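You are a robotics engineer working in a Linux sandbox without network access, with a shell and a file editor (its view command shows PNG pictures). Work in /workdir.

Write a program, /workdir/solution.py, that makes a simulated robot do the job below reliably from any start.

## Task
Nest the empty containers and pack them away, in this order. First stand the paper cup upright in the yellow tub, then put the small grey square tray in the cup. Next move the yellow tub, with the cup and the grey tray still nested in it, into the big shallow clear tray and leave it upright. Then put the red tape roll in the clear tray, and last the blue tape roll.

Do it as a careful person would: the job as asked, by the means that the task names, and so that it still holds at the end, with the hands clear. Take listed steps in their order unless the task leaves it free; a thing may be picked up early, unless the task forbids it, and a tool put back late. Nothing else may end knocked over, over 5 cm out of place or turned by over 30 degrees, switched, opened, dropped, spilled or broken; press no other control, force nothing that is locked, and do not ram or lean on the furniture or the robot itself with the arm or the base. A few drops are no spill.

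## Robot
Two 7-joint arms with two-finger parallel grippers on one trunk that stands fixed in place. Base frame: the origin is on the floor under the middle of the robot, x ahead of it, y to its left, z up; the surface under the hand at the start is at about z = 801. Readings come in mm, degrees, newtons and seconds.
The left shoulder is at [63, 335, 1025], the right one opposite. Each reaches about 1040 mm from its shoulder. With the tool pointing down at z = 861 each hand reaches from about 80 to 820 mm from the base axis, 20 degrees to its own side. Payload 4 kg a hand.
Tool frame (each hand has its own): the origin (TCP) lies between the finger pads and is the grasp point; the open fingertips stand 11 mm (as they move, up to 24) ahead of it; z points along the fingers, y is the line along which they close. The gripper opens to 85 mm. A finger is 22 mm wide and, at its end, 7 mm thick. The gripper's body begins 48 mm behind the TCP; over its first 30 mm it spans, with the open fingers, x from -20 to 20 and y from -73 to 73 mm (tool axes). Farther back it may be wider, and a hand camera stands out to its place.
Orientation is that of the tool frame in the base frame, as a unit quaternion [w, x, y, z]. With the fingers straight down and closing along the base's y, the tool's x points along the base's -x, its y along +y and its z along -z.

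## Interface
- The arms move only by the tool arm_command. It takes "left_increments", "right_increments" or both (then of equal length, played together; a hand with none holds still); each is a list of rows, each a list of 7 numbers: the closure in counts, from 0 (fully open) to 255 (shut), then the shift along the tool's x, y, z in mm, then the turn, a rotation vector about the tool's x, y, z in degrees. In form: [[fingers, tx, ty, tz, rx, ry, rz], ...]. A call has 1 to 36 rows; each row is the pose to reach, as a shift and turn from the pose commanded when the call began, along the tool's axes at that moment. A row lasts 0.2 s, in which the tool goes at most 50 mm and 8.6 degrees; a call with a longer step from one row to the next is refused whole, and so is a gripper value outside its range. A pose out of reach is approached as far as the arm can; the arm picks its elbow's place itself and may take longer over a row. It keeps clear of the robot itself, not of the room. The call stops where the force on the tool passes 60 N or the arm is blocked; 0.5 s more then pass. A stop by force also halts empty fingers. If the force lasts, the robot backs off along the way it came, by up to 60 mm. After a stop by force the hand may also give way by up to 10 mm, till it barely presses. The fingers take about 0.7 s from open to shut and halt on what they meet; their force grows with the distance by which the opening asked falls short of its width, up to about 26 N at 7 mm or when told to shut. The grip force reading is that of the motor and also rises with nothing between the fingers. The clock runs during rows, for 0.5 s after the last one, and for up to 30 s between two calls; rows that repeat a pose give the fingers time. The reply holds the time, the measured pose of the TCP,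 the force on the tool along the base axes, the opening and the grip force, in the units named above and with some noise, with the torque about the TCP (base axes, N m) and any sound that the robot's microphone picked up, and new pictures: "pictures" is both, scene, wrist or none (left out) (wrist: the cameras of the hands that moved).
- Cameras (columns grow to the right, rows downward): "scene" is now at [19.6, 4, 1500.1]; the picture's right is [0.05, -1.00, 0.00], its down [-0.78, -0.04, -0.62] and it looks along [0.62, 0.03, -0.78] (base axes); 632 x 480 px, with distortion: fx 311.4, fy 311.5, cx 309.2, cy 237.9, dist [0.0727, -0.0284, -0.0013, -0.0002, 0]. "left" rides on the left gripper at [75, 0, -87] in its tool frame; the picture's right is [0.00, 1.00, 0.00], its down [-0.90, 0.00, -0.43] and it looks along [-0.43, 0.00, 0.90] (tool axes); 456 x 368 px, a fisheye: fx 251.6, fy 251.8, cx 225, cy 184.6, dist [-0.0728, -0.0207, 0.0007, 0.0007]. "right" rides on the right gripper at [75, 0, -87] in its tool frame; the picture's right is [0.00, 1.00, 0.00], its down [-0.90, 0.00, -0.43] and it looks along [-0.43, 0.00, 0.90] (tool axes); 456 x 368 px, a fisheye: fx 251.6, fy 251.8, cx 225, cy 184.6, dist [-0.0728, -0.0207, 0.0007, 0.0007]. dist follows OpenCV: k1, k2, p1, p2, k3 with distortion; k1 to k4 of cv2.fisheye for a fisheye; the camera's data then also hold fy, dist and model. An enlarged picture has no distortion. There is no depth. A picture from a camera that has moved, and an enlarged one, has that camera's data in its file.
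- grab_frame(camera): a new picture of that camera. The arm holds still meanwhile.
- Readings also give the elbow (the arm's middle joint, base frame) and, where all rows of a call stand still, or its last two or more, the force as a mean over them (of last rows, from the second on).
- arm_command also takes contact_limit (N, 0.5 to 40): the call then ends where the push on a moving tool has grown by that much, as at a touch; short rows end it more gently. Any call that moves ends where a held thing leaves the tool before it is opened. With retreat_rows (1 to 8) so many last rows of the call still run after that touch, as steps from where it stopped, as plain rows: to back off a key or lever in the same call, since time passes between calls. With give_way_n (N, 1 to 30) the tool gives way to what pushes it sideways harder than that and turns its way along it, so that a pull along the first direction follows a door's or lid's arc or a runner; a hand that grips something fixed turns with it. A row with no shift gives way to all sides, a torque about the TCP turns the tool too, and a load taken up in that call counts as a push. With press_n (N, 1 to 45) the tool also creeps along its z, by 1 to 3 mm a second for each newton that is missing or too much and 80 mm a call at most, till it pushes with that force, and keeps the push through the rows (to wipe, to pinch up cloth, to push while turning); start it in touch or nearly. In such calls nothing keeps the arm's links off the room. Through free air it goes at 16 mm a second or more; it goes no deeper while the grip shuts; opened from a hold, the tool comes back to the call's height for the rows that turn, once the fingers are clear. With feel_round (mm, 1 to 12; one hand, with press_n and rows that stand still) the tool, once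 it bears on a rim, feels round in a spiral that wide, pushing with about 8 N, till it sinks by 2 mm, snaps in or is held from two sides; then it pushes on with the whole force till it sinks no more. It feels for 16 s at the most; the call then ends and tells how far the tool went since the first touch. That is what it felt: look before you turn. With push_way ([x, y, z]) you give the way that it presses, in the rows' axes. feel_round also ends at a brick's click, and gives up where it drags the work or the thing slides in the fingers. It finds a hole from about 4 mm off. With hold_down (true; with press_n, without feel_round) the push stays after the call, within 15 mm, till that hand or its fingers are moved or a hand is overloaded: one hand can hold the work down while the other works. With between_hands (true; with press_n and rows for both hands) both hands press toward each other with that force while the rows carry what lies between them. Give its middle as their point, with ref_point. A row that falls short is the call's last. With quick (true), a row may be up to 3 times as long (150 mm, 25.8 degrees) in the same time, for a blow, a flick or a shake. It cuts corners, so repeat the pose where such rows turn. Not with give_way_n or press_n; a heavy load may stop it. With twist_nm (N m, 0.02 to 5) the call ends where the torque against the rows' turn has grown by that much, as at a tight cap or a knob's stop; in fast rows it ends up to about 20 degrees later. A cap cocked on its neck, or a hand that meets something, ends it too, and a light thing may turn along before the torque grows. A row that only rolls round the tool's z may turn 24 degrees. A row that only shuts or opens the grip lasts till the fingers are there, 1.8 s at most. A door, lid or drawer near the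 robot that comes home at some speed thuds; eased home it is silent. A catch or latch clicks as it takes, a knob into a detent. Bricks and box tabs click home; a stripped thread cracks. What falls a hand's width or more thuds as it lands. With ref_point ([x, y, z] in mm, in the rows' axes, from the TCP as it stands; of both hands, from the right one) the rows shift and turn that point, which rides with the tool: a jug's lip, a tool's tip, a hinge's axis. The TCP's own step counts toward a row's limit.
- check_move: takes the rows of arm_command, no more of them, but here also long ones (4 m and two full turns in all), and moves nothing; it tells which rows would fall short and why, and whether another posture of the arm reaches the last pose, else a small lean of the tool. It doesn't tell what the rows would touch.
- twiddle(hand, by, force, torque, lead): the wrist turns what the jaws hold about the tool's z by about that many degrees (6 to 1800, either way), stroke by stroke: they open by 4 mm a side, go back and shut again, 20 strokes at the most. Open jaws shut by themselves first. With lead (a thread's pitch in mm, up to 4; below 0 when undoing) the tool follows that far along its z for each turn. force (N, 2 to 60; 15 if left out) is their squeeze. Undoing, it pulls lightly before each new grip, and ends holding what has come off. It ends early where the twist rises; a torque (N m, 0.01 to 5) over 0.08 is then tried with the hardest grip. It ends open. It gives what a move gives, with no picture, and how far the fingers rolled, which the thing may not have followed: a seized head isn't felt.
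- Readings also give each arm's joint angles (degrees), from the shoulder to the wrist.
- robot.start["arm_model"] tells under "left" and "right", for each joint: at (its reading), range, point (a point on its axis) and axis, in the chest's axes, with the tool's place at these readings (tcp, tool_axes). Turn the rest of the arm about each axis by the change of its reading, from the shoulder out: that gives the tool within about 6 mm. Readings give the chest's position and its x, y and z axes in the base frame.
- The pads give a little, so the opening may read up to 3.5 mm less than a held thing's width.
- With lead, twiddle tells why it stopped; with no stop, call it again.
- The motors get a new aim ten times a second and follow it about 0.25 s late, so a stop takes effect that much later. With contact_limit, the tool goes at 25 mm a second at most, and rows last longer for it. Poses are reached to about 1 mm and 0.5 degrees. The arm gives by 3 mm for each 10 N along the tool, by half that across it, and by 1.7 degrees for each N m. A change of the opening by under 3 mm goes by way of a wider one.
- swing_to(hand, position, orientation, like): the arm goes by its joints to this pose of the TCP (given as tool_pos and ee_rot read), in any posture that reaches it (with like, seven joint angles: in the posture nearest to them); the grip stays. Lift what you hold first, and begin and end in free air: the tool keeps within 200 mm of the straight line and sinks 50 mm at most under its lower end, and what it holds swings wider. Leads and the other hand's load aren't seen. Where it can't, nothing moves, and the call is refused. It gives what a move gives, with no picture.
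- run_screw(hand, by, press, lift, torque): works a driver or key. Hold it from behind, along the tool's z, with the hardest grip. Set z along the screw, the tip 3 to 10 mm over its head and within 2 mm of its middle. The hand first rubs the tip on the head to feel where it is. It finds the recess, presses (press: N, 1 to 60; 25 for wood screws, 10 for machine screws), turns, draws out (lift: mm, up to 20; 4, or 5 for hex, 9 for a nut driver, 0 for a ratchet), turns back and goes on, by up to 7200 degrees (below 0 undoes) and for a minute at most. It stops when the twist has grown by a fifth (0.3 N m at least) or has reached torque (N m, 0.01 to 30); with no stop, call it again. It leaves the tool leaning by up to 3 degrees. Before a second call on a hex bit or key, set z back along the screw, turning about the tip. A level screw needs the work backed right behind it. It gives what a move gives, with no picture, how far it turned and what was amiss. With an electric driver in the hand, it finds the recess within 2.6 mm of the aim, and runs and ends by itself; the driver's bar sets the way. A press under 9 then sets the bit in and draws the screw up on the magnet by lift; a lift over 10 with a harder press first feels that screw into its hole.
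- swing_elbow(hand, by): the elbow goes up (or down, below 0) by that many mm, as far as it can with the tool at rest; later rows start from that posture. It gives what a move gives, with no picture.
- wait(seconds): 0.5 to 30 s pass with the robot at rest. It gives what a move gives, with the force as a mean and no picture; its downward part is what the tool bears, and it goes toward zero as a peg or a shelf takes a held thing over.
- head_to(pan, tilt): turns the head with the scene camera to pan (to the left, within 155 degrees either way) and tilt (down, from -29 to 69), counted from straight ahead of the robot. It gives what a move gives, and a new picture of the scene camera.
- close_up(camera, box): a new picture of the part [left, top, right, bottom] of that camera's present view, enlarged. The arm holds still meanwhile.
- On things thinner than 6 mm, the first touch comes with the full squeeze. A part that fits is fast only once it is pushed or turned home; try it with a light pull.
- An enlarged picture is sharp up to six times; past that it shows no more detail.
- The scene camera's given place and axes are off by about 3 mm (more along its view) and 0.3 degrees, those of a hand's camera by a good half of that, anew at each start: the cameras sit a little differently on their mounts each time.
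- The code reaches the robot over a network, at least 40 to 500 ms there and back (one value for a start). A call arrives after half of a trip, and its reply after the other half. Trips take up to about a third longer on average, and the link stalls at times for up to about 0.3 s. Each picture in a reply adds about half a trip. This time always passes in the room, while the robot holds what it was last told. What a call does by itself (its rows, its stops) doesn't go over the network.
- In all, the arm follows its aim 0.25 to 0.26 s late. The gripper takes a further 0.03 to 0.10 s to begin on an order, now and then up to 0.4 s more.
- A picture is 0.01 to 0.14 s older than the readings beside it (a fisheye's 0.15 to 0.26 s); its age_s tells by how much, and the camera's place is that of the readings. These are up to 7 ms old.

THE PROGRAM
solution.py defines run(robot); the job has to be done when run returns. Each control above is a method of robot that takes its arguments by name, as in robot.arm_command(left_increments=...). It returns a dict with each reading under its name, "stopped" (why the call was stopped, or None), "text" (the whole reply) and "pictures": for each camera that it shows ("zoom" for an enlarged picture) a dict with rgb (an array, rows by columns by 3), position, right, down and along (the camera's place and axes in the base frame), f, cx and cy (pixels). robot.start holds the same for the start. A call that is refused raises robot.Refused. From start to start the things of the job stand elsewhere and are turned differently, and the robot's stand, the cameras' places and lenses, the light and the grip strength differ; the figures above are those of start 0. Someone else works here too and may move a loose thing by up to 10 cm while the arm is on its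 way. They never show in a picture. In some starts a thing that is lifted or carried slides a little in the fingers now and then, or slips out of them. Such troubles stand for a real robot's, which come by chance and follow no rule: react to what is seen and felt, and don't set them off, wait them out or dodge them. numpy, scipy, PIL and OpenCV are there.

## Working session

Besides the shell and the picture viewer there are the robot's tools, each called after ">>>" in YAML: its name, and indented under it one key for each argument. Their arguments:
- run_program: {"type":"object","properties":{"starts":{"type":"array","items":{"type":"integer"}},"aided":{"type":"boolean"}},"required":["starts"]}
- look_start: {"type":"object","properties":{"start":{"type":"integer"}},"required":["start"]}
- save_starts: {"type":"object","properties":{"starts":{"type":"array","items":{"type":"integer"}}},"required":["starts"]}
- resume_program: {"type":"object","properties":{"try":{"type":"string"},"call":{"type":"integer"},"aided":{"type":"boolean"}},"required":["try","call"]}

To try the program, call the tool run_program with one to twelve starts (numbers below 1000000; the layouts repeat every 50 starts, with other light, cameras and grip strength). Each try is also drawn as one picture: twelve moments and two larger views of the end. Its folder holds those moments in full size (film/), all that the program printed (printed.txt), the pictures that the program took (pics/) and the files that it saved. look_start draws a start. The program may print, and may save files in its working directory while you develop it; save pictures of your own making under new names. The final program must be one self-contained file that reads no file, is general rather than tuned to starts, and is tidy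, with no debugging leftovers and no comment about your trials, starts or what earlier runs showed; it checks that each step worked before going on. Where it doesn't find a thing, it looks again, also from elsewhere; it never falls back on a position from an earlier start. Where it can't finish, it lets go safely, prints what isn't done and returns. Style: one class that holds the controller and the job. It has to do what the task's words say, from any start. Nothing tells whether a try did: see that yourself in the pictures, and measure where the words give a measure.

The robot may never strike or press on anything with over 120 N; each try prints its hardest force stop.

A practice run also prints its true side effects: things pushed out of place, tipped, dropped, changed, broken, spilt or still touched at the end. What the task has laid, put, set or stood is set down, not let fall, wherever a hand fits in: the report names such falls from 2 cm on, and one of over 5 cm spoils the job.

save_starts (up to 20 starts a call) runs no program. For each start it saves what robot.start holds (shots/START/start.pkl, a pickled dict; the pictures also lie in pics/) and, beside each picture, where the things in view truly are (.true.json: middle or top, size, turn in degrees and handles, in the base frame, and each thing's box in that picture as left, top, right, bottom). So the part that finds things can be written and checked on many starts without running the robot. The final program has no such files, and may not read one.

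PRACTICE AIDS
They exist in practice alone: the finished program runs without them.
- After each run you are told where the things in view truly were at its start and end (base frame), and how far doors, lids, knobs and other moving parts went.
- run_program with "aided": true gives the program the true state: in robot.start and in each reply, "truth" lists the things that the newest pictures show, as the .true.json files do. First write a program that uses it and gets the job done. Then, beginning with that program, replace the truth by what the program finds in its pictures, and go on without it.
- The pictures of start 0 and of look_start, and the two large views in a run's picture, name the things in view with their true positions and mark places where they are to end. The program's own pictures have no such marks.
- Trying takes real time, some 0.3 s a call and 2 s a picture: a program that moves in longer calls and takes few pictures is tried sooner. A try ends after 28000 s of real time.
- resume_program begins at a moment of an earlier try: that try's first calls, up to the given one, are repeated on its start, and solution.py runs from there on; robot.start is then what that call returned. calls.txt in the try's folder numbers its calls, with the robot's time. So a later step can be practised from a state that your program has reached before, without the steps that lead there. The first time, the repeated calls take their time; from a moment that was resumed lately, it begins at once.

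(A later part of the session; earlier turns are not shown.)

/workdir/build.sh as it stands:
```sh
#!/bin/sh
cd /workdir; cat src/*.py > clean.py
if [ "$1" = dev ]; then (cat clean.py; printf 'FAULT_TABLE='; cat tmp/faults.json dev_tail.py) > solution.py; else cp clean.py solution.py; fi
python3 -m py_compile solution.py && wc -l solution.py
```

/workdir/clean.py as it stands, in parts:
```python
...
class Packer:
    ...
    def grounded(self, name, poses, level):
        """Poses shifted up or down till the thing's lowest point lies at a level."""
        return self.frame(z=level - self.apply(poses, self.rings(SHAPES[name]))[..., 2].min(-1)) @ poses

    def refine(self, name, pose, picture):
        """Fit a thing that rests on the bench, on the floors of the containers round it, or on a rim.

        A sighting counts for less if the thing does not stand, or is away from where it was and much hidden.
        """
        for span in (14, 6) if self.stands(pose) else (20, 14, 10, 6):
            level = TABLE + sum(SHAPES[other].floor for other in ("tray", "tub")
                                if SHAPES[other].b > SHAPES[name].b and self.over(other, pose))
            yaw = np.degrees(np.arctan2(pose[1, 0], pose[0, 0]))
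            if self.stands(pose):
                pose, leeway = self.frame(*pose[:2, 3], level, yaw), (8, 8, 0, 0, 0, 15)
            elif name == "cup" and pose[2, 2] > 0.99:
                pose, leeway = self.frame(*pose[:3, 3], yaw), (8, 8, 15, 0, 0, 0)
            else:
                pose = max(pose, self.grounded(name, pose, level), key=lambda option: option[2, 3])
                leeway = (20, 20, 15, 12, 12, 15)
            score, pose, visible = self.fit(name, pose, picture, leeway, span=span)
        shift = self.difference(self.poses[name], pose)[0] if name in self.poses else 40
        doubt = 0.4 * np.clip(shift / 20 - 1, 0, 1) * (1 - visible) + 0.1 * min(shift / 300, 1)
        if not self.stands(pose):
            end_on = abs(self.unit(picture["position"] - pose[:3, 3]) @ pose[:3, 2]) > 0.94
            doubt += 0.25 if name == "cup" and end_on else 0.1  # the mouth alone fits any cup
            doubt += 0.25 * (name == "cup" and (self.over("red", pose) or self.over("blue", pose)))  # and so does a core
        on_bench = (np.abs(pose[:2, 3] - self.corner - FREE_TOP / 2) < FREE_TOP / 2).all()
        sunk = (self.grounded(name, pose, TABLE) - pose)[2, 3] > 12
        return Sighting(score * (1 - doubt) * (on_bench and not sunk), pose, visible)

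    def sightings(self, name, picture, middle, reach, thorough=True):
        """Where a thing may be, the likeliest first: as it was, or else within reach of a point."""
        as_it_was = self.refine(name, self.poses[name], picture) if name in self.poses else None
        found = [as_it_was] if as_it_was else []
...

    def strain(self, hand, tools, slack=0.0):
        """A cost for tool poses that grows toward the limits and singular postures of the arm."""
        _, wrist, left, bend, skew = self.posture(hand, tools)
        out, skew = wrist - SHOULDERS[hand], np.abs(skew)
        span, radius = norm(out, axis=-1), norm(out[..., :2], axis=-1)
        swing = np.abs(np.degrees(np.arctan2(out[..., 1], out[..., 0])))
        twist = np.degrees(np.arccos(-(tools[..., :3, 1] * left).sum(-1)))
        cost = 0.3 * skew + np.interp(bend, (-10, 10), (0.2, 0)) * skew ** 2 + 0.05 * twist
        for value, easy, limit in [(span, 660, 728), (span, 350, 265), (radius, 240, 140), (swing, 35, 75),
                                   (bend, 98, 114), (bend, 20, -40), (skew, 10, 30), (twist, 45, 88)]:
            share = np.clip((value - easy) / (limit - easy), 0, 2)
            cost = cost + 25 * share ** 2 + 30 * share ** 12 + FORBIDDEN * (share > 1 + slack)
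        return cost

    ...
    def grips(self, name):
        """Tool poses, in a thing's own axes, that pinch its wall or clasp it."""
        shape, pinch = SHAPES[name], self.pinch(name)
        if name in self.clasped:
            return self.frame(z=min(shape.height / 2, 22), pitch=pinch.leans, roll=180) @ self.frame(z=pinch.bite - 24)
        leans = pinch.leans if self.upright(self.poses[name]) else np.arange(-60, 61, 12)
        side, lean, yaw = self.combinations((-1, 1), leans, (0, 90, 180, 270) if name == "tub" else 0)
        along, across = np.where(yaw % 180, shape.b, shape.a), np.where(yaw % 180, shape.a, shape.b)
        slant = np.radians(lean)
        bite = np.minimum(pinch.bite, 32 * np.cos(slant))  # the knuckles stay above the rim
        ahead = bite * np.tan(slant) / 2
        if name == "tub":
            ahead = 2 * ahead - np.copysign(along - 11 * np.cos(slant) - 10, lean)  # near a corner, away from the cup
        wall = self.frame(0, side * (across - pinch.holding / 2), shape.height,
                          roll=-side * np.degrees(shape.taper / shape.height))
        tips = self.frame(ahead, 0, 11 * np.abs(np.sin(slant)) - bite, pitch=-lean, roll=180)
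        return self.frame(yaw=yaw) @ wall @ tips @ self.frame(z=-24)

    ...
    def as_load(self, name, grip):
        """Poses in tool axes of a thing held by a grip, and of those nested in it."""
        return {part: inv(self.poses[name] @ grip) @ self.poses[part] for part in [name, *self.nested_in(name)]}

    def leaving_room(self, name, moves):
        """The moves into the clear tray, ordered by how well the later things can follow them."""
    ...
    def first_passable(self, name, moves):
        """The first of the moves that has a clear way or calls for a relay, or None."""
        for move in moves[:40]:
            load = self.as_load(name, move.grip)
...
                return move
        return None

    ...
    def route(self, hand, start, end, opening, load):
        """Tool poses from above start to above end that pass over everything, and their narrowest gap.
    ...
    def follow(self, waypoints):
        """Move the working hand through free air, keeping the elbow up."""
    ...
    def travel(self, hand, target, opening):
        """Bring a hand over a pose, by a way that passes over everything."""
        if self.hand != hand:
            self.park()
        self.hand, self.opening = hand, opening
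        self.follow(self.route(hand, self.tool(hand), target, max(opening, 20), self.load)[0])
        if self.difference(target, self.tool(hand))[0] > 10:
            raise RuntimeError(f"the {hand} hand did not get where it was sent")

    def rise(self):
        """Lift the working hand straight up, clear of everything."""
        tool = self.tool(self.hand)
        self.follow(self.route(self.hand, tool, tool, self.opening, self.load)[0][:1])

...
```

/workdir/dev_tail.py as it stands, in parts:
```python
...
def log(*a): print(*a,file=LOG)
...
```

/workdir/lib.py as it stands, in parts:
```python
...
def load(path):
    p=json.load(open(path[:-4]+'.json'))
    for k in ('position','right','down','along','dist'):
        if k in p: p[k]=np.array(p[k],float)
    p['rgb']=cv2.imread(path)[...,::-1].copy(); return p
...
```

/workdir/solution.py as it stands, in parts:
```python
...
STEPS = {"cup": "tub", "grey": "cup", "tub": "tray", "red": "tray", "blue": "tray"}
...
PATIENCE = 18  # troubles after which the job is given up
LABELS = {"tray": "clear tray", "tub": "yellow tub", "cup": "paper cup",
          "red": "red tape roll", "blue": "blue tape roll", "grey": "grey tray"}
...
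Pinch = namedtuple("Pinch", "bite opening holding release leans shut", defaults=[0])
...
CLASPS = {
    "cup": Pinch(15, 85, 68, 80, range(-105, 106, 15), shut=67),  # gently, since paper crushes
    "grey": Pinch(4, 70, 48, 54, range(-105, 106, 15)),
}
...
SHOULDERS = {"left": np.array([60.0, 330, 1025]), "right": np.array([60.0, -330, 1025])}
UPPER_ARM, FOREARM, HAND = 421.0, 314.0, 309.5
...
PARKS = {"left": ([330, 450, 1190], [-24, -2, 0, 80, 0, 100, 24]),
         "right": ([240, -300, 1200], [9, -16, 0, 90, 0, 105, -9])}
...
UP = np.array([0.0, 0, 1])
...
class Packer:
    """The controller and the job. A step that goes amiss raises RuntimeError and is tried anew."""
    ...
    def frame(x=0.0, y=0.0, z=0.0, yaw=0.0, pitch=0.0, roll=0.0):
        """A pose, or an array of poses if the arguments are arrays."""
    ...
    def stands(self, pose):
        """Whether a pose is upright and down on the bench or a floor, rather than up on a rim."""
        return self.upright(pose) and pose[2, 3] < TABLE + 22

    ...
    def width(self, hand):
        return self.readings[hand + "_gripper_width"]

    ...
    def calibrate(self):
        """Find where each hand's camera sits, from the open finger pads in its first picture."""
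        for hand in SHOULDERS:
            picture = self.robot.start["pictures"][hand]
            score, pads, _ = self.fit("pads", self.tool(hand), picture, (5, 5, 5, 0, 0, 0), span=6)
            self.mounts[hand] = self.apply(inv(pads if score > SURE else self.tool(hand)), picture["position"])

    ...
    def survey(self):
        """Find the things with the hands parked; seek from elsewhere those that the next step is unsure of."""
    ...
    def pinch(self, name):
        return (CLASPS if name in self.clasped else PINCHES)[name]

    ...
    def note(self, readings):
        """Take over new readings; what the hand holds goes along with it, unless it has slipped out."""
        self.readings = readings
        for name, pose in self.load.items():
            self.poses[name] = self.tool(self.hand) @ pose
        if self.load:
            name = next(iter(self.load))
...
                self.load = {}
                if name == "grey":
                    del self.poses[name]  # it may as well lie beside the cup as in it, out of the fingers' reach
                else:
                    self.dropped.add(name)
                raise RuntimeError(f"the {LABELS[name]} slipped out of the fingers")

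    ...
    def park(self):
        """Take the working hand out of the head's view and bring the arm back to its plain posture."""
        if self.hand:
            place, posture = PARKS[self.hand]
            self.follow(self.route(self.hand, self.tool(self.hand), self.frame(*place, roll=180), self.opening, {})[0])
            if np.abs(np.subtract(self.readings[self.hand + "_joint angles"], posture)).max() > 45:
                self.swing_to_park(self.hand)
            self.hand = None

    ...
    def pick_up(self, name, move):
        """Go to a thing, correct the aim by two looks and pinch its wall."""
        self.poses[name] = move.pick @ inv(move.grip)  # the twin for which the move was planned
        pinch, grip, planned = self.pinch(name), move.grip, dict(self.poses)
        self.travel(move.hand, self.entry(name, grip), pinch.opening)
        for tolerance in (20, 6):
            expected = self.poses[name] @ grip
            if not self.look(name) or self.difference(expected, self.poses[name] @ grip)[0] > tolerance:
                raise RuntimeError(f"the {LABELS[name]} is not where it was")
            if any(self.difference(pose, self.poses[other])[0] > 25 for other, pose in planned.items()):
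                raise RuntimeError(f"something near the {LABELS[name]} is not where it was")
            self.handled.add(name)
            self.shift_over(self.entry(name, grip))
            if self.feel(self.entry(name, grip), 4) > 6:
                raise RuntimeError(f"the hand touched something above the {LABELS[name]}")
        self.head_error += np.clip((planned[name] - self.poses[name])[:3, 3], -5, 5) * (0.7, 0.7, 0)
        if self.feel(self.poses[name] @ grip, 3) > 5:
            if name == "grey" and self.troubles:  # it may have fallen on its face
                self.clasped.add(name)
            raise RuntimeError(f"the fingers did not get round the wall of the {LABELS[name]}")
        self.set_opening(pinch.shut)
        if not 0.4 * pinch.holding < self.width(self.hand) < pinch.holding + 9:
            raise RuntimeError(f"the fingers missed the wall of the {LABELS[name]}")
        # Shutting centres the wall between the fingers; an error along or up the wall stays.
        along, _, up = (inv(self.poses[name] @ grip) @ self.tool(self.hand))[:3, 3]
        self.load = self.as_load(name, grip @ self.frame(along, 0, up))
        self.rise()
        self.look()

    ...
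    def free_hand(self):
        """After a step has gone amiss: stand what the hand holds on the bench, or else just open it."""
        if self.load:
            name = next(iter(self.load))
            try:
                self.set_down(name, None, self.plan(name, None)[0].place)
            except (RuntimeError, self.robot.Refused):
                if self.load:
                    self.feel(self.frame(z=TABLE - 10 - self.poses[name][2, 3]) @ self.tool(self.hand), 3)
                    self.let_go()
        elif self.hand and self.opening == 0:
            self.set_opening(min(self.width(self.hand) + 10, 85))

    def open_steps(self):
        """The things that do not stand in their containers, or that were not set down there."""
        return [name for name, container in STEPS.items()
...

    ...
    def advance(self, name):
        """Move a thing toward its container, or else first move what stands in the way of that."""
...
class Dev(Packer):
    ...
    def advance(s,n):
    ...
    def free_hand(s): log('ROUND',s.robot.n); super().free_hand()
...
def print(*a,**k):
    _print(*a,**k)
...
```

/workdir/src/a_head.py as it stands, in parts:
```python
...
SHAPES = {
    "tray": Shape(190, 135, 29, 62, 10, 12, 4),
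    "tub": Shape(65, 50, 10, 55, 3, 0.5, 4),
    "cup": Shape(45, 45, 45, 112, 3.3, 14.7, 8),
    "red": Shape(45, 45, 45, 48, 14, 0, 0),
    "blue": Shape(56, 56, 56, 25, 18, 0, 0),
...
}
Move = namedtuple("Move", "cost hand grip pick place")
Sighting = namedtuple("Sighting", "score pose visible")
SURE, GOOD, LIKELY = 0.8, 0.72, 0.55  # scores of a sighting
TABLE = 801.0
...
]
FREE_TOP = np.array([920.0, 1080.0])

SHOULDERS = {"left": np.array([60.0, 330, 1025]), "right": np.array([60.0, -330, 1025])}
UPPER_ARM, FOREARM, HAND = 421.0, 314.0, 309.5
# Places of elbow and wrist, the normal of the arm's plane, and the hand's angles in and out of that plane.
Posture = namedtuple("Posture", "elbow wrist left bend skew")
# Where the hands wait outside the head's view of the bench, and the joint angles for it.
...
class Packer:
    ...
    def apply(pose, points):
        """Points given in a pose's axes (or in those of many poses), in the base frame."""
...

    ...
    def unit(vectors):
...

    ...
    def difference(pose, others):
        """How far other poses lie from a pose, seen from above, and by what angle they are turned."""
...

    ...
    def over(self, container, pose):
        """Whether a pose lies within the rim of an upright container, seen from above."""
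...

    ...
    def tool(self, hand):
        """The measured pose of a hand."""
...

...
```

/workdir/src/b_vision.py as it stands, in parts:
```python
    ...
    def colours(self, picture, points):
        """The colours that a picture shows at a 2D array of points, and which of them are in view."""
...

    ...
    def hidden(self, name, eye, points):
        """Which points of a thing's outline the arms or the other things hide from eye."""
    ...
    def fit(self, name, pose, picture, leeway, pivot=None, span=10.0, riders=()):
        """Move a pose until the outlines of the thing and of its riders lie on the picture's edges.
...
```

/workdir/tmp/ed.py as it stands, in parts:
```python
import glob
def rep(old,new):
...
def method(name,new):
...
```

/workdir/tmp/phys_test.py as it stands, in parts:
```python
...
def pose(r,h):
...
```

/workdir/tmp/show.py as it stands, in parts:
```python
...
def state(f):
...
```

>>> run_program:
  starts: [251,257,258,266]
  aided: true

```text
start 251: the program ran to its end; ended at 866 s after 453 calls; force stops 0; side effects: cup tipped; picture: runs/022_start251/film.png
truly, at the start (base frame, mm): paper cup middle [538.0, -162.0, 858.0], turned 27.0 degrees; count tub top [588.0, 69.0, 805.0], turned 14.0 degrees; bracket tray middle [462.0, 63.0, 809.0], turned -41.0 degrees; yellow parts tub middle [588.0, 69.0, 829.0], turned 14.0 degrees; tub tray top [986.0, -238.0, 805.0], turned 108.0 degrees; tape roll middle [684.0, 381.0, 825.0], turned -18.0 degrees; clear top tray middle [986.0, -238.0, 832.0], turned 108.0 degrees; masking tape middle [550.0, -355.0, 814.0], turned -22.0 degrees; long spacer block middle [646.0, -486.0, 825.0], turned -90.0 degrees
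truly, at the end (base frame, mm): paper cup middle [692.0, -159.0, 838.0], turned -73.0 degrees; count tub top [588.0, 69.0, 805.0], turned 14.0 degrees; bracket tray middle [462.0, 63.0, 809.0], turned -41.0 degrees; yellow parts tub middle [588.0, 69.0, 829.0], turned 14.0 degrees; tub tray top [986.0, -238.0, 805.0], turned 108.0 degrees; tape roll middle [684.0, 381.0, 825.0], turned -18.0 degrees; clear top tray middle [986.0, -238.0, 832.0], turned 108.0 degrees; masking tape middle [550.0, -355.0, 814.0], turned -22.0 degrees
Looking again: the fingers did not get round the wall of the paper cup.
Looking again: the fingers did not get round the wall of the paper cup.
Looking again: the fingers did not get round the wall of the paper cup.
Looking again: the fingers did not get round the wall of the paper cup.
Looking again: the fingers did not get round the wall of the paper cup.
Looking again: something near the paper cup is not where it was.
Looking again: something near the paper cup is not where it was.
Looking again: something near the paper cup is not where it was.
Looking again: something near the paper cup is not where it was.
Looking again: something near the paper cup is not where it was.
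Looking again: something near the paper cup is not where it was.
Looking again: something near the paper cup is not where it was.
Looking again: something near the paper cup is not where it was.
Looking again: something near the paper cup is not where it was.
Looking again: something near the paper cup is not where it was.
Looking again: something near the paper cup is not where it was.
Looking again: something near the paper cup is not where it was.
Looking again: something near the paper cup is not where it was.
Not done: the paper cup has not been stood in the yellow tub.
Not done: the grey tray has not been stood in the paper cup.
Not done: the yellow tub has not been stood in the clear tray.
Not done: the red tape roll has not been stood in the clear tray.
Not done: the blue tape roll has not been stood in the clear tray.
cup>None:r37 LAID CUP>None:r45 CUP>None:r45 CUP>None:r45 CUP>None:r45 CUP>None:r45 CUP>None:r45 cup>None:r37 cup>None:r37 cup>None:r37 cup>None:r37 cup>None:r37 cup>None:r37 cup>None:r37 cup>None:r37 cup>None:r37 cup>None:r37 cup>None:r37 cup>None:r37 cup>None:r37 | corner [ 376. -412.] room 149 j5 35.1

start 257: the program ran to its end; ended at 427 s after 1689 calls; force stops 0; side effects: none; picture: runs/022_start257/film.png
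truly, at the start (base frame, mm): paper cup middle [437.0, -351.0, 858.0], turned -124.0 degrees; count tub top [603.0, -122.0, 805.0], turned 89.0 degrees; bracket tray middle [584.0, 227.0, 809.0], turned 179.0 degrees; yellow parts tub middle [603.0, -122.0, 829.0], turned 89.0 degrees; tub tray top [918.0, -59.0, 805.0], turned -155.0 degrees; tape roll middle [736.0, 238.0, 825.0], turned 86.0 degrees; clear top tray middle [918.0, -59.0, 832.0], turned -155.0 degrees; masking tape middle [409.0, -165.0, 814.0], turned -44.0 degrees
truly, at the end (base frame, mm): paper cup middle [659.0, 103.0, 858.0], turned 74.0 degrees; count tub top [603.0, -122.0, 805.0], turned 89.0 degrees; bracket tray middle [584.0, 227.0, 809.0], turned 179.0 degrees; yellow parts tub middle [603.0, -122.0, 829.0], turned 89.0 degrees; tub tray top [918.0, -59.0, 805.0], turned -155.0 degrees; tape roll middle [736.0, 238.0, 825.0], turned 86.0 degrees; clear top tray middle [918.0, -59.0, 832.0], turned -155.0 degrees; masking tape middle [409.0, -165.0, 814.0], turned -44.0 degrees
 right arm finds no way to its plain posture.
Looking again: the right arm finds no way to its plain posture.
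Looking again: the right arm finds no way to its plain posture.
Looking again: the right arm finds no way to its plain posture.
Looking again: the right arm finds no way to its plain posture.
Looking again: the right arm finds no way to its plain posture.
Looking again: the right arm finds no way to its plain posture.
Looking again: the right arm finds no way to its plain posture.
Looking again: the right arm finds no way to its plain posture.
Looking again: the right arm finds no way to its plain posture.
Looking again: the right arm finds no way to its plain posture.
Looking again: the right arm finds no way to its plain posture.
Looking again: the right arm finds no way to its plain posture.
Looking again: the right arm finds no way to its plain posture.
Looking again: the right arm finds no way to its plain posture.
Looking again: the right arm finds no way to its plain posture.
Looking again: the right arm finds no way to its plain posture.
Looking again: the right arm finds no way to its plain posture.
Looking again: the right arm finds no way to its plain posture.
Looking again: the right arm finds no way to its plain posture.
Looking again: the right arm finds no way to its plain posture.
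Looking again: the right arm finds no way to its plain posture.
Looking again: the right arm finds no way to its plain posture.
Looking again: the right arm finds no way to its plain posture.
Looking again: the right arm finds no way to its plain posture.
Looking again: the right arm finds no way to its plain posture.
Looking again: the right arm finds no way to its plain posture.
Looking again: the right arm finds no way to its plain posture.
Looking again: the right arm finds no way to its plain posture.
Looking again: the right arm finds no way to its plain posture.
Looking again: the right arm finds no way to its plain posture.
Looking again: the right arm finds no way to its plain posture.
Looking again: the right arm finds no way to its plain posture.
Not done: the paper cup has not been stood in the yellow tub.
Not done: the grey tray has not been stood in the paper cup.
Not done: the yellow tub has not been stood in the clear tray.
Not done: the red tape roll has not been stood in the clear tray.
Not done: the blue tape roll has not been stood in the clear tray.
cup>None:r37 LAID CUP>None:l90 cup>None:r60 | corner [ 341.3 -428. ] room 106 j5 167.2

start 258: the program ran to its end; ended at 684 s after 413 calls; force stops 0; side effects: none; picture: runs/022_start258/film.png
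truly, at the start (base frame, mm): paper cup middle [416.0, -127.0, 858.0], turned -104.0 degrees; count tub top [597.0, -45.0, 805.0], turned 168.0 degrees; bracket tray middle [383.0, 1.0, 809.0], turned -94.0 degrees; yellow parts tub middle [597.0, -45.0, 829.0], turned 168.0 degrees; tub tray top [915.0, -209.0, 805.0], turned -165.0 degrees; tape roll middle [767.0, 174.0, 825.0], turned 7.0 degrees; clear top tray middle [915.0, -209.0, 832.0], turned -165.0 degrees; masking tape middle [466.0, -417.0, 814.0], turned 9.0 degrees
truly, at the end (base frame, mm): paper cup middle [995.0, -219.0, 866.0], turned -112.0 degrees; count tub top [977.0, -222.0, 809.0], turned -180.0 degrees; bracket tray middle [995.0, -219.0, 872.0], turned -112.0 degrees; yellow parts tub middle [977.0, -222.0, 833.0], turned -180.0 degrees; tub tray top [915.0, -209.0, 805.0], turned -165.0 degrees; tape roll middle [858.0, -171.0, 829.0], turned -8.0 degrees; clear top tray middle [915.0, -209.0, 832.0], turned -165.0 degrees; masking tape middle [825.0, -288.0, 818.0], turned 50.0 degrees
Looking again: the fingers did not get round the wall of the paper cup.
Looking again: the right arm was stopped on its way.
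Looking again: the paper cup is not where it was.
Looking again: the blue tape roll slipped out of the fingers.
cup>None:r37 LAID CUP>None:r45 CUP>None:r45 cup>None:r48 cup>tub:r17 cup>tub:r17 grey>None:r36 LAID GREY>cup:l15 tub>tray:r36 red>tray:r40 blue>tray:r15 blue>tray:r15 | corner [ 341.3 -472. ] room 107 j5 69.9

start 266: the program ran to its end; ended at 435 s after 296 calls; force stops 0; side effects: none; picture: runs/022_start266/film.png
truly, at the start (base frame, mm): paper cup middle [571.0, -169.0, 858.0], turned 19.0 degrees; count tub top [498.0, 36.0, 805.0], turned 71.0 degrees; bracket tray middle [464.0, 212.0, 809.0], turned 119.0 degrees; yellow parts tub middle [498.0, 36.0, 829.0], turned 71.0 degrees; tub tray top [811.0, -203.0, 805.0], turned -91.0 degrees; tape roll middle [636.0, 328.0, 825.0], turned -166.0 degrees; clear top tray middle [811.0, -203.0, 832.0], turned -91.0 degrees; masking tape middle [418.0, -193.0, 814.0], turned 70.0 degrees
truly, at the end (base frame, mm): paper cup middle [820.0, -104.0, 866.0], turned -39.0 degrees; count tub top [808.0, -107.0, 809.0], turned -1.0 degrees; bracket tray middle [820.0, -104.0, 870.0], turned 115.0 degrees; yellow parts tub middle [808.0, -107.0, 833.0], turned -1.0 degrees; tub tray top [811.0, -203.0, 805.0], turned -91.0 degrees; tape roll middle [862.0, -240.0, 829.0], turned 152.0 degrees; clear top tray middle [811.0, -203.0, 832.0], turned -91.0 degrees; masking tape middle [755.0, -308.0, 818.0], turned 52.0 degrees
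Looking again: the yellow tub slipped out of the fingers.
Looking again: the blue tape roll slipped out of the fingers.
Looking again: the blue tape roll slipped out of the fingers.
cup>tub:r17 grey>cup:l12 tub>tray:r15 DROP tub>None:r22 tub>tray:r22 red>tray:r40 blue>tray:r15 blue>tray:r15 blue>tray:r15 | corner [ 343.4 -424. ] room 99 j5 29.1
```

```bash
cd /workdir && grep -v '^  #' runs/022_start251/log.txt | tail -24 | head -18 | cut -c1-140; echo; awk '/PLAN.*cup->None right.*lean 60/{f=1} f' runs/022_start257/log.txt | grep -E '^  #|PLAN' | head -32 | sed -E 's/ +/ /g; s/F\[[^]]*\]//' | cut -c1-150; echo; grep -B7 'was stopped on its way' runs/022_start258/log.txt | sed -E 's/ +/ /g' | cut -c1-290
```

```text
  see#429 right cup q0.80 ok [ 692.2 -159.   838.5] ERR [0.2 0.  0.5] yaw 0.0 tilt 83/83
PLAN#429 cup->None right cost 68 lean 37 pick [ 628.5 -132.4  859.5] place [ 461.7 -174.   914.9] 5.3s
  see#432 right tub q0.91 ok [587.7  70.4 828.5] ERR [-0.3  1.4 -0.5] yaw 1.3 tilt 0/0
  see#432 right cup q0.84 ok [ 692.1 -159.2  838.3] ERR [ 0.1 -0.2  0.3] yaw 0.0 tilt 83/83
!! Looking again: something near the paper cup is not where it was.
ROUND 432
  see#437 head tray q0.87 ok [ 963.5 -253.2  832. ] ERR [-22.5 -15.2   0. ] yaw -0.2 tilt 0/0
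  see#438 head tub q0.84 ok [568.5  51.  828.5] ERR [-19.5 -18.   -0.5] yaw 0.3 tilt 0/0
  see#439 head cup q0.87 ok [ 674.7 -177.9  834.2] ERR [-17.3 -18.9  -3.8] yaw 0.0 tilt 83/83
  see#440 head red q1.00 ok [662.1 363.2 825. ] ERR [-21.9 -17.8   0. ] yaw 0.0 tilt 0/0
  see#441 head blue q1.00 ok [ 529.9 -372.7  813.5] ERR [-20.1 -17.7  -0.5] yaw 0.0 tilt 0/0
  see#442 head grey q0.88 ok [440.4  43.7 809. ] ERR [-21.6 -19.3   0. ] yaw 0.0 tilt 0/0
  see#446 right cup q0.81 ok [ 692.5 -158.9  838.6] ERR [0.5 0.1 0.6] yaw 0.0 tilt 83/83
PLAN#446 cup->None right cost 65 lean 37 pick [ 629.  -132.7  860.8] place [ 461.7 -174.   914.9] 5.2s
  see#449 right tub q0.91 ok [587.8  71.  828.5] ERR [-0.2  2.  -0.5] yaw 1.1 tilt 0/0
  see#449 right cup q0.83 ok [ 692.3 -159.2  838.2] ERR [ 0.3 -0.2  0.2] yaw 0.0 tilt 83/83
!! Looking again: something near the paper cup is not where it was.
ROUND 449

PLAN#77 cup->None right cost 201 lean 60 pick [349.1 222.2 886.9] place [676.9 59.1 918.5] 6.6s
 #78 arm_com left n9 cl [ 328.9 453.7 1187.8] w85.2  q[-22 -2 3 82 0 100 25] stray 8 room 153 t132.6 
 #79 arm_com right n10 cl [ 384.1 -211.6 1058.7] w36.2  q[ 18 -7 -14 115 16 55 16] stray 9 room 257 t135.4 
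 #80 arm_com right n10 cl [416. 42.1 967.5] w36.2  q[ 44 16 -15 124 90 22 -26] stray 30 room 281 t138.8 
 #81 arm_com right n6 cl [325.5 213. 962.5] w36.2  q[ 48 29 -28 120 133 31 -42] stray 79 room 286 t140.6 
 #82 swing_e right n0 cl [325.8 212.6 962.3] w36.2  q[ 56 27 -18 120 138 27 -50] stray 51 room 286 t141.8 
 #85 arm_com right n1 cl [319.2 212.7 962.9] w36.2  q[ 57 27 -18 120 137 28 -49] stray 49 room 286 t144.9 
 #86 swing_e right n0 cl [319.2 212.7 962.5] w36.2  q[ 57 27 -18 120 137 28 -49] stray 52 room 286 t145.8 
 #87 arm_com right n22 cl4 [319.3 209.9 895.6] w36.2  q[ 55 37 -21 123 146 40 -57] stray 75 room 286 t150.8 
 #90 arm_com right n1 cl [318.5 210.6 895.1] w36.2  q[ 54 37 -22 123 148 39 -57] stray 75 room 286 t155.2 
 #91 swing_e right n0 cl [318.4 210.6 895.3] w36.2  q[ 61 36 -12 124 153 36 -65] stray 45 room 286 t156.4 
 #92 arm_com right n2 cl4 [319.1 209.9 898.6] w36.2  q[ 60 35 -13 124 153 36 -65] stray 45 room 286 t157.5 
 #93 arm_com right n11 cl3 [346.9 221.6 886.9] w36.2  q[ 58 38 -12 120 157 34 -66] stray 41 room 286 t160.3 
 #94 arm_com right n2 cl [347. 221.5 887.2] w5.6  q[ 58 38 -12 120 157 34 -65] stray 45 room 286 t161.8 
 #95 arm_com right n1 cl [346.4 221.6 911.4] w5.6  q[ 58 34 -11 119 154 30 -64] stray 39 room 286 t162.6 
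 #98 arm_com right n10 cl [504. 171.4 968. ] w5.6  q[ 33 33 -23 108 142 18 -94] stray 70 room 246 t166.7 
 #99 arm_com right n10 cl [678.1 58.5 948.8] w5.6  q[ 4 49 -44 101 146 30 -130] stray 159 room 106 t169.3 
 #100 swing_e right n0 cl [677.6 58.8 948.9] w5.6  q[ 19 41 -19 102 167 23 -165] stray 68 room 185 t171.5 
PLAN#102 cup->None right cost 20 lean 60 pick [677.7 58.8 948.9] place [677.2 59.1 917.8] 0.1s
 #103 arm_com right n1 cl [677.9 59. 949.8] w5.6  q[ 18 41 -19 102 167 23 -165] stray 65 room 188 t174.1 
 #104 arm_com right n20 cl2.5 [676.2 56.9 921. ] w5.6  q[ 8 49 -35 103 156 31 -145] stray 130 room 135 t177.3 stopped in row 13 (right hand): the forc
 #105 arm_com right n2 cl [676.2 56.9 921. ] w20.1  q[ 8 49 -35 103 156 31 -145] stray 130 room 135 t178.5 
 #106 arm_com right n11 cl5 [676.4 59. 950.5] w20.1  q[ 8 46 -37 102 151 28 -140] stray 128 room 132 t181.3 
 #107 arm_com right n2 cl [676.9 59.3 990.6] w20.1  q[ 9 40 -35 100 144 22 -137] stray 110 room 142 t182.4 
 #108 arm_com right n10 cl [ 424.2 -211.7 1097. ] w20.1  q[ 119 18 124 107 155 -65 -160] stray 137 room 190 t186.5 
 #109 arm_com right n6 cl [ 242.1 -300.3 1198.1] w20.1  q[ 112 28 150 93 165 -112 -144] stray 227 room 180 t188.3 
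 #110 arm_com right n1 cl [ 240.5 -300.1 1200.7] w20.1  q[ 111 28 149 92 166 -112 -145] stray 225 room 180 t193.0 
 #111 arm_com right n1 cl [ 240.3 -300.3 1200.9] w20.1  q[ 112 29 150 92 165 -112 -144] stray 226 room 182 t197.8 
 #112 arm_com right n1 cl [ 240.5 -300.6 1199.8] w20.1  q[ 112 29 150 92 165 -112 -144] stray 228 room 181 t202.5 
 #113 arm_com right n1 cl [ 240.6 -300.6 1199.9] w20.1  q[ 112 29 150 92 165 -112 -144] stray 229 room 181 t207.1 
 #114 arm_com right n1 cl [ 239.4 -300.6 1200.2] w20.1  q[ 112 29 150 93 165 -112 -144] stray 229 room 182 t212.1 
 #115 arm_com right n1 cl [ 240.6 -299.5 1200.2] w20.1  q[ 111 29 150 92 165 -112 -144] stray 228 room 182 t216.8 

 #91 arm_com right n2 cl4 [534. 146.5 860.4] w84.6 F[0.3, 0.8, -0.2] q[ 38 42 -10 96 32 8 -59] stray 35 room 301 t171.1 
 #92 arm_com right n11 cl3 [556.8 160.9 844.1] w84.6 F[-0.2, -0.4, 0.4] q[ 37 46 -11 90 32 9 -58] stray 42 room 298 t174.0 
 #93 arm_com right n2 cl [556.7 160.6 843.3] w67.4 F[0.4, -0.3, 2.3] q[ 37 46 -11 90 32 9 -58] stray 40 room 298 t175.3 
 #94 arm_com right n2 cl [556.1 160.6 875.4] w67.4 F[-0.5, -0.3, -0.2] q[ 35 43 -14 89 31 14 -56] stray 50 room 292 t177.2 
 load#96 cup q0.68 before [530. 151.4 875.6] ERR [-1. -1.6 5.6] yaw 0.0 tilt 77/83 after [529.8 151.4 874.8] ERR [-1.2 -1.6 4.8] yaw 0.0 tilt 77/83
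 #97 arm_com right n10 cl [632.8 -50.2 924.4] w67.4 F[0.2, -0.1, -0.6] q[ 12 33 -19 100 36 14 -42] stray 54 room 208 t181.6 
 #98 arm_com right n7 cl [ 637.5 -174.6 894.9] w67.1 F[-0.7, -1.1, 0.0] q[ 7 31 -8 110 40 2 -38] stray 30 room 189 t183.7 stopped in row 7 (right hand): the held thing left the tool; the commanded pose is now the measured one 
!! Looking again: the right arm was stopped on its way.
```

```bash
cd /workdir/tmp && grep -E 'w6[5-9]\.' ../runs/022_start257/log.txt | sed -E 's/ +/ /g' | cut -c1-70 | head -3; cat > e36.py <<'EOF'
from ed import *
rep('''        self.head_error += np.clip((planned[name] - self.poses[name])[:3, 3], -5, 5) * (0.7, 0.7, 0)
''','''        if self.stands(planned[name]):
            self.head_error = np.clip(self.head_error + (planned[name] - self.poses[name])[:3, 3] * (0.6, 0.6, 0), -6, 6)
''')
rep('''Pinch(15, 85, 68, 80, range(-105, 106, 15), shut=67)''','''Pinch(15, 85, 68, 80, (-105, -90, -75, 75, 90, 105), shut=66)''')
rep('''            if self.width(self.hand) < 0.3 * self.pinch(name).holding:
''','''            if self.width(self.hand) < 0.3 * self.pinch(name).holding or "left the tool" in str(readings["stopped"]):
''')
rep('''        elif self.hand and self.opening == 0:
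''','''        elif self.hand and self.opening in (0, CLASPS["cup"].shut):
''')
method('swing_to_park','''    def swing(self, hand, pose, posture):
        """Go to a pose by the joints; tells whether the robot found a way, which may take many goes."""
        orientation = np.roll(Rotation.from_matrix(pose[:3, :3]).as_quat(), 1)
        for _ in range(20):
            with suppress(self.robot.Refused):
                self.note(self.robot.swing_to(hand=hand, position=pose[:3, 3].tolist(),
                                              orientation=orientation.tolist(), like=posture))
                return True
        return False

    def swing_to_park(self, hand):
        """Take the plain posture, if need be by way of a straight wrist, where wound-up joints can unwind."""
        place, posture = PARKS[hand]
        bearing = -20 if hand == "left" else 20
        straight = (self.frame(*SHOULDERS[hand] + UPPER_ARM * UP, bearing, -65, 180)
                    @ self.frame(z=FOREARM + HAND))
        for _ in range(3):
            if self.swing(hand, self.frame(*place, roll=180), posture):
                return
            self.swing(hand, straight, [bearing, 0, 0, 115, 0, 0, 0])
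        raise RuntimeError(f"the {hand} arm finds no way to its plain posture")
''')
method('work','''    def clear_hands(self):
        """Have both hands empty and parked."""
        if self.corner is None:
            for hand in SHOULDERS:
                self.swing_to_park(hand)
        self.free_hand()
        self.park()

    def work(self):
        """Look at the whole bench with the hands clear, do the first open step, and so on till none is left."""
        self.calibrate()
        for _ in range(2 * PATIENCE):
            try:
                self.clear_hands()
                self.survey()
                if self.troubles >= PATIENCE or not self.open_steps():
                    break
                self.advance(self.open_steps()[0])
            except (RuntimeError, self.robot.Refused) as trouble:
                print(f"Looking again: {trouble}.")
                self.troubles += 1
                if self.troubles > PATIENCE:
                    break
        try:
            self.clear_hands()
        except (RuntimeError, self.robot.Refused) as trouble:
            print(f"Not done: the hands are not parked, since {trouble}.")
        for name in self.open_steps():
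            print(f"Not done: the {LABELS[name]} has not been stood in the {LABELS[STEPS[name]]}.")
''')
EOF
python3 e36.py && cd .. && ./build.sh && grep -n -E 'swing_to' runs/022_start257/calls.txt | sed -n '1,12p' | cut -c1-200; grep -n -B1 -A1 -m1 -E ' 188\.3' runs/022_start257/calls.txt | cut -c1-400
cat >> solution.py <<'EOF'
def run(robot):
    P=Packer(robot); sw=P.swing
    def swing(h,p,q):
        ok=sw(h,p,q); print(ok,P.readings[h+'_joint angles'],P.readings[h+'_tool_pos'],P.readings['stopped']); return ok
    P.swing=swing; print(P.readings['right_joint angles']); P.swing_to_park('right')
EOF
```

```text
 #55 arm_com left n2 cl [507. 163.6 842.7] w67.7 F[0.7, -0.4, -0.6] q[
 #56 arm_com left n2 cl [506.9 163.9 876.1] w67.7 F[-0.2, -1.2, -0.4] 
 #59 arm_com left n5 cl [440.9 198.9 874.9] w67.7 F[0.7, -0.2, 0.3] q[
1149 solution.py
1:1 6.5 s swing_to
2:2 15.4 s swing_to
108-108 186.5 s arm_command
109:109 188.3 s arm_command
110-110 193.0 s arm_command
```

>>> resume_program:
  try: "022_start257"
  call: 109
  aided: true

```text
start 257: the program ran to its end; ended at 206 s after 22 calls; force stops 0; side effects: none; picture: runs/023_start257/film.png
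truly, at the start (base frame, mm): paper cup middle [437.0, -351.0, 858.0], turned -124.0 degrees; count tub top [603.0, -122.0, 805.0], turned 89.0 degrees; bracket tray middle [584.0, 227.0, 809.0], turned 179.0 degrees; yellow parts tub middle [603.0, -122.0, 829.0], turned 89.0 degrees; tub tray top [918.0, -59.0, 805.0], turned -155.0 degrees; tape roll middle [736.0, 238.0, 825.0], turned 86.0 degrees; clear top tray middle [918.0, -59.0, 832.0], turned -155.0 degrees; masking tape middle [409.0, -165.0, 814.0], turned -44.0 degrees
truly, at the end (base frame, mm): paper cup middle [659.0, 103.0, 858.0], turned 74.0 degrees; count tub top [603.0, -122.0, 805.0], turned 89.0 degrees; bracket tray middle [584.0, 227.0, 809.0], turned 179.0 degrees; yellow parts tub middle [603.0, -122.0, 829.0], turned 89.0 degrees; tub tray top [918.0, -59.0, 805.0], turned -155.0 degrees; tape roll middle [736.0, 238.0, 825.0], turned 86.0 degrees; clear top tray middle [918.0, -59.0, 832.0], turned -155.0 degrees; masking tape middle [409.0, -165.0, 814.0], turned -44.0 degrees
[111.7, 28.5, 150.0, 92.9, 164.9, -111.7, -144.2]
False [111.7, 28.5, 150.0, 92.9, 164.9, -111.7, -144.2] [242.1, -300.2, 1197.8] None
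True [45.4, -0.9, 25.5, 115.7, -1.3, 0.1, 1.5] [590.5, -136.1, 1182.9] None
True [9.5, -16.9, 0.4, 91.7, 0.0, 104.9, -8.9] [240.1, -299.8, 1200.3] None
```

```bash
cd /workdir && ./build.sh && awk 'length>118{print FILENAME": "FNR": "length": "$0}' src/*.py; python3 -m pyflakes clean.py 2>&1 | head; python3 -m pycodestyle --max-line-length=120 clean.py 2>&1 | head; sed -n '/^class Packer/,/geometry/p' clean.py; grep -n -B3 -- '# ------' clean.py | head -40
```

```text
1149 solution.py
src/a_head.py: 189: 120:         inner = [name for name in self.poses if STEPS.get(name) == container and self.over(container, self.poses[name])]
src/b_when.py: 71: 121:             doubt += 0.25 * (name == "cup" and (self.over("red", pose) or self.over("blue", pose)))  # and so does a core
src/c_plan.py: 68: 119:             return self.frame(z=min(shape.height / 2, 22), pitch=pinch.leans, roll=180) @ self.frame(z=pinch.bite - 24)
src/c_plan.py: 207: 120:             if move.pick is None or self.route(move.hand, move.pick, move.place, self.pinch(name).holding, load)[1] > 8:
src/c_plan.py: 220: 120:             move = self.first_passable(name, self.leaving_room(name, moves) if moves and container == "tray" else moves)
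src/d_motion.py: 89: 119:             self.follow(self.route(self.hand, self.tool(self.hand), self.frame(*place, roll=180), self.opening, {})[0])
src/e_job.py: 24: 121:             self.head_error = np.clip(self.head_error + (planned[name] - self.poses[name])[:3, 3] * (0.6, 0.6, 0), -6, 6)
python3.13: No module named pyflakes
python3.13: No module named pycodestyle
class Packer:
    """The controller and the job. A step that goes amiss raises RuntimeError and is tried anew."""

    def __init__(self, robot):
        self.robot = robot
        self.readings = robot.start
        self.mounts = {}               # place of each hand's camera in tool axes
        self.head_error = np.zeros(3)  # how far the head's sightings lie from those of the hands
        self.corner = None             # origin of FIXTURES and FREE_TOP
        self.poses = {}                # where the things are
        self.scores = {}               # how well they were last seen there
        self.cup_end = None            # the way from the tub's middle to where the cup is to stand
        self.handled = set()           # things that a hand has been at, which may thus have fallen over
        self.dropped = set()           # things that slipped out and have not been set down since
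        self.clasped = set()           # things that are to be clasped rather than pinched
        self.hand = None               # the hand at work, if one is away from its park
        self.opening = 85              # the opening asked of it
        self.load = {}                 # poses in its tool axes of what it holds, the pinched thing first
        self.troubles = 0

    # ------------------------------------------------------------------ geometry
113-        self.load = {}                 # poses in its tool axes of what it holds, the pinched thing first
114-        self.troubles = 0
115-
116:    # ------------------------------------------------------------------ geometry
--
189-        inner = [name for name in self.poses if STEPS.get(name) == container and self.over(container, self.poses[name])]
190-        return inner + [innermost for name in inner for innermost in self.nested_in(name)]
191-
192:    # ------------------------------------------------------------------ the robot's body
--
248-        arm = np.stack([wrist, (wrist + elbow) / 2, elbow, (wrist + swung) / 2, swung,
249-                        0.8 * swung + 0.2 * SHOULDERS[hand], 0.6 * swung + 0.4 * SHOULDERS[hand]], -2)
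250-        return np.concatenate([self.apply(tools, balls[:, :3]), arm], -2), np.r_[balls[:, 3], np.full(7, 58.0)]
251:    # ------------------------------------------------------------------ vision
--
430-        agree = weight * np.exp(-((offset - effect @ change) / slack) ** 4)
431-        return Sighting(agree.sum() / max(seen.sum(), len(seen) / 3), pose, seen.mean())
432-
433:    # ------------------------------------------------------------------ finding the things
--
631-        squareness = abs((np.abs(slopes) * np.exp(4j * np.angle(slopes))).sum()) / max(len(slopes), 1500)
632-        return Sighting(np.interp(squareness, (0.002, 0.0045), (0, 1)), wedged, seen.mean())
633-
634:    # ------------------------------------------------------------------ planning
--
892-        clear = gap >= gap.max(1, keepdims=True)
893-        return tools[rows, np.where(clear, np.abs(heights - cruise), np.inf).argmin(1)], gap.max(1).min()
894-
895:    # ------------------------------------------------------------------ motion
--
1006-            self.swing(hand, straight, [bearing, 0, 0, 115, 0, 0, 0])
1007-        raise RuntimeError(f"the {hand} arm finds no way to its plain posture")
1008-
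1009:    # ------------------------------------------------------------------ the job
```

```bash
cd /workdir/tmp && cat > e37.py <<'EOF'
from ed import *
s=open('/workdir/src/b_vision.py').read()
if not s.startswith('\n'): open('/workdir/src/b_vision.py','w').write('\n'+s)
rep('''        inner = [name for name in self.poses if STEPS.get(name) == container and self.over(container, self.poses[name])]
''','''        inner = [name for name, pose in self.poses.items()
                 if STEPS.get(name) == container and self.over(container, pose)]
''')
method('refine','''    def refine(self, name, pose, picture):
        """Fit a thing that rests on the bench, on the floors of the containers round it, or on a rim."""
        for span in (14, 6) if self.stands(pose) else (20, 14, 10, 6):
            level = TABLE + sum(SHAPES[other].floor for other in ("tray", "tub")
                                if SHAPES[other].b > SHAPES[name].b and self.over(other, pose))
            yaw = np.degrees(np.arctan2(pose[1, 0], pose[0, 0]))
            if self.stands(pose):
                pose, leeway = self.frame(*pose[:2, 3], level, yaw), (8, 8, 0, 0, 0, 15)
            elif name == "cup" and pose[2, 2] > 0.99:
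                pose, leeway = self.frame(*pose[:3, 3], yaw), (8, 8, 15, 0, 0, 0)
            else:
                pose = max(pose, self.grounded(name, pose, level), key=lambda option: option[2, 3])
                leeway = (20, 20, 15, 12, 12, 15)
            score, pose, visible = self.fit(name, pose, picture, leeway, span=span)
        return Sighting(score * (1 - self.doubt(name, pose, visible, picture["position"])), pose, visible)

    def doubt(self, name, pose, visible, eye):
        """How unlikely a pose is: off the bench, much hidden and away from where the thing was, or fallen."""
        on_bench = (np.abs(pose[:2, 3] - self.corner - FREE_TOP / 2) < FREE_TOP / 2).all()
        if not on_bench or (self.grounded(name, pose, TABLE) - pose)[2, 3] > 12:
            return 1.0
        shift = self.difference(self.poses[name], pose)[0] if name in self.poses else 40
        doubt = 0.4 * np.clip(shift / 20 - 1, 0, 1) * (1 - visible) + 0.1 * min(shift / 300, 1)
        if self.stands(pose):
            return doubt
        if name == "cup":  # any pale ring, such as a roll's core, fits the mouth of a fallen cup
            doubt += 0.15 * (abs(self.unit(eye - pose[:3, 3]) @ pose[:3, 2]) > 0.94)
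            doubt += 0.25 * (self.over("red", pose) or self.over("blue", pose))
        return doubt + 0.1
''')
rep('''            return self.frame(z=min(shape.height / 2, 22), pitch=pinch.leans, roll=180) @ self.frame(z=pinch.bite - 24)
''','''            on_axis = self.frame(z=min(shape.height / 2, 22), pitch=pinch.leans, roll=180)
            return on_axis @ self.frame(z=pinch.bite - FINGERTIPS)
''')
rep("@ wall @ tips @ self.frame(z=-24)","@ wall @ tips @ self.frame(z=-FINGERTIPS)")
rep('''UPPER_ARM, FOREARM, HAND = 421.0, 314.0, 309.5
''','''UPPER_ARM, FOREARM, HAND = 421.0, 314.0, 309.5
FINGERTIPS = 24.0  # how far the shut fingers reach beyond the TCP
''')
rep('''            load = self.as_load(name, move.grip)
            if move.pick is None or self.route(move.hand, move.pick, move.place, self.pinch(name).holding, load)[1] > 8:
''','''            opening, load = self.pinch(name).holding, self.as_load(name, move.grip)
            if move.pick is None or self.route(move.hand, move.pick, move.place, opening, load).gap > 8:
''')
rep('''            move = self.first_passable(name, self.leaving_room(name, moves) if moves and container == "tray" else moves)
''','''            if moves and container == "tray":
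                moves = self.leaving_room(name, moves)
            move = self.first_passable(name, moves)
''')
rep('''            self.follow(self.route(self.hand, self.tool(self.hand), self.frame(*place, roll=180), self.opening, {})[0])
''','''            route = self.route(self.hand, self.tool(self.hand), self.frame(*place, roll=180), self.opening, {})
            self.follow(route.poses)
''')
rep("max(opening, 20), self.load)[0])","max(opening, 20), self.load).poses)")
rep("self.opening, self.load)[0][:1])","self.opening, self.load).poses[:1])")
rep('''        return tools[rows, np.where(clear, np.abs(heights - cruise), np.inf).argmin(1)], gap.max(1).min()''','''        return Route(tools[rows, np.where(clear, np.abs(heights - cruise), np.inf).argmin(1)], gap.max(1).min())''')
rep('''Move = namedtuple("Move", "cost hand grip pick place")
''','''
# A grip is a tool pose in the thing's axes; pick and place are tool poses in the base frame.
Move = namedtuple("Move", "cost hand grip pick place")
Route = namedtuple("Route", "poses gap")
''')
rep('''            self.head_error = np.clip(self.head_error + (planned[name] - self.poses[name])[:3, 3] * (0.6, 0.6, 0), -6, 6)
''','''            miss = (planned[name] - self.poses[name])[:3, 3]
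            self.head_error = np.clip(self.head_error + miss * (0.6, 0.6, 0), -6, 6)
''')
rep('''FREE_TOP = np.array([920.0, 1080.0])
''','''FREE_TOP = np.array([920.0, 1080.0])  # the part of the bench on which things may stand
''')
rep('''    def strain(self, hand, tools, slack=0.0):''','''    def strain(self, hand, tools, slack=0.0):''')
EOF
python3 e37.py && cd .. && echo '{"301":[["lay","cup"]],"308":[["lay","cup"]],"304":[["lay","cup"]]}' > tmp/faults.json && ./build.sh dev && cd tmp && cat > t27.py <<'EOF'
import pickle,numpy as np,cv2
from show import *
np.set_printoptions(precision=3,suppress=True,linewidth=200)
D=pickle.load(open('peers.pkl','rb'))
x,y=np.mgrid[-36:37,-36:37]
def feat(rgb,ok):
    L=np.log(rgb.mean(2)+10); L=cv2.GaussianBlur(L,(0,0),1)-cv2.GaussianBlur(L,(0,0),2.5)
    gx,gy=np.gradient(L); m=cv2.erode(ok.astype(np.uint8),np.ones((7,7)))>0; g=(gx+1j*gy)*m
    e=np.abs(g)*np.exp(4j*np.angle(g)); tot=e.sum(); w=(e*np.conj(tot)).real/abs(tot)**2
    return 100*abs(tot)/max(m.sum(),1500), np.hypot((w*x).sum(),(w*y).sum())
F=np.array([feat(d[3],d[4]) for d in D if d[1] and d[2]<26]); print(np.percentile(F,[0,2,50,90,98,100],axis=0).T)
for f in ('st083','st086','st089','st110'):
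    try: P,d=state(f'/workdir/runs/020_start218/{f}.pkl')
    except FileNotFoundError: continue
    pic=d['picture']; pts=P.apply(P.poses['cup'],np.stack([x,y,np.full(x.shape,C.WEDGED+16)],-1))
    rgb,iv=P.colours(pic,pts); print(f,feat(rgb,iv&~P.hidden('grey',pic['position'],pts.reshape(-1,3)).reshape(x.shape)))
EOF
python3 t27.py
```

```text
1249 solution.py
[[ 0.527  0.838  1.67   2.026  2.16   2.278]
 [ 0.156  0.674  4.124  7.353 12.564 18.444]]
st083 (np.float64(0.33649983528918886), np.float64(26.514249408595617))
st086 (np.float64(0.5860683573948124), np.float64(8.058351997980061))
st089 (np.float64(0.6569009587102871), np.float64(5.432537319162619))
st110 (np.float64(0.42203075118662), np.float64(20.732618258941176))
```

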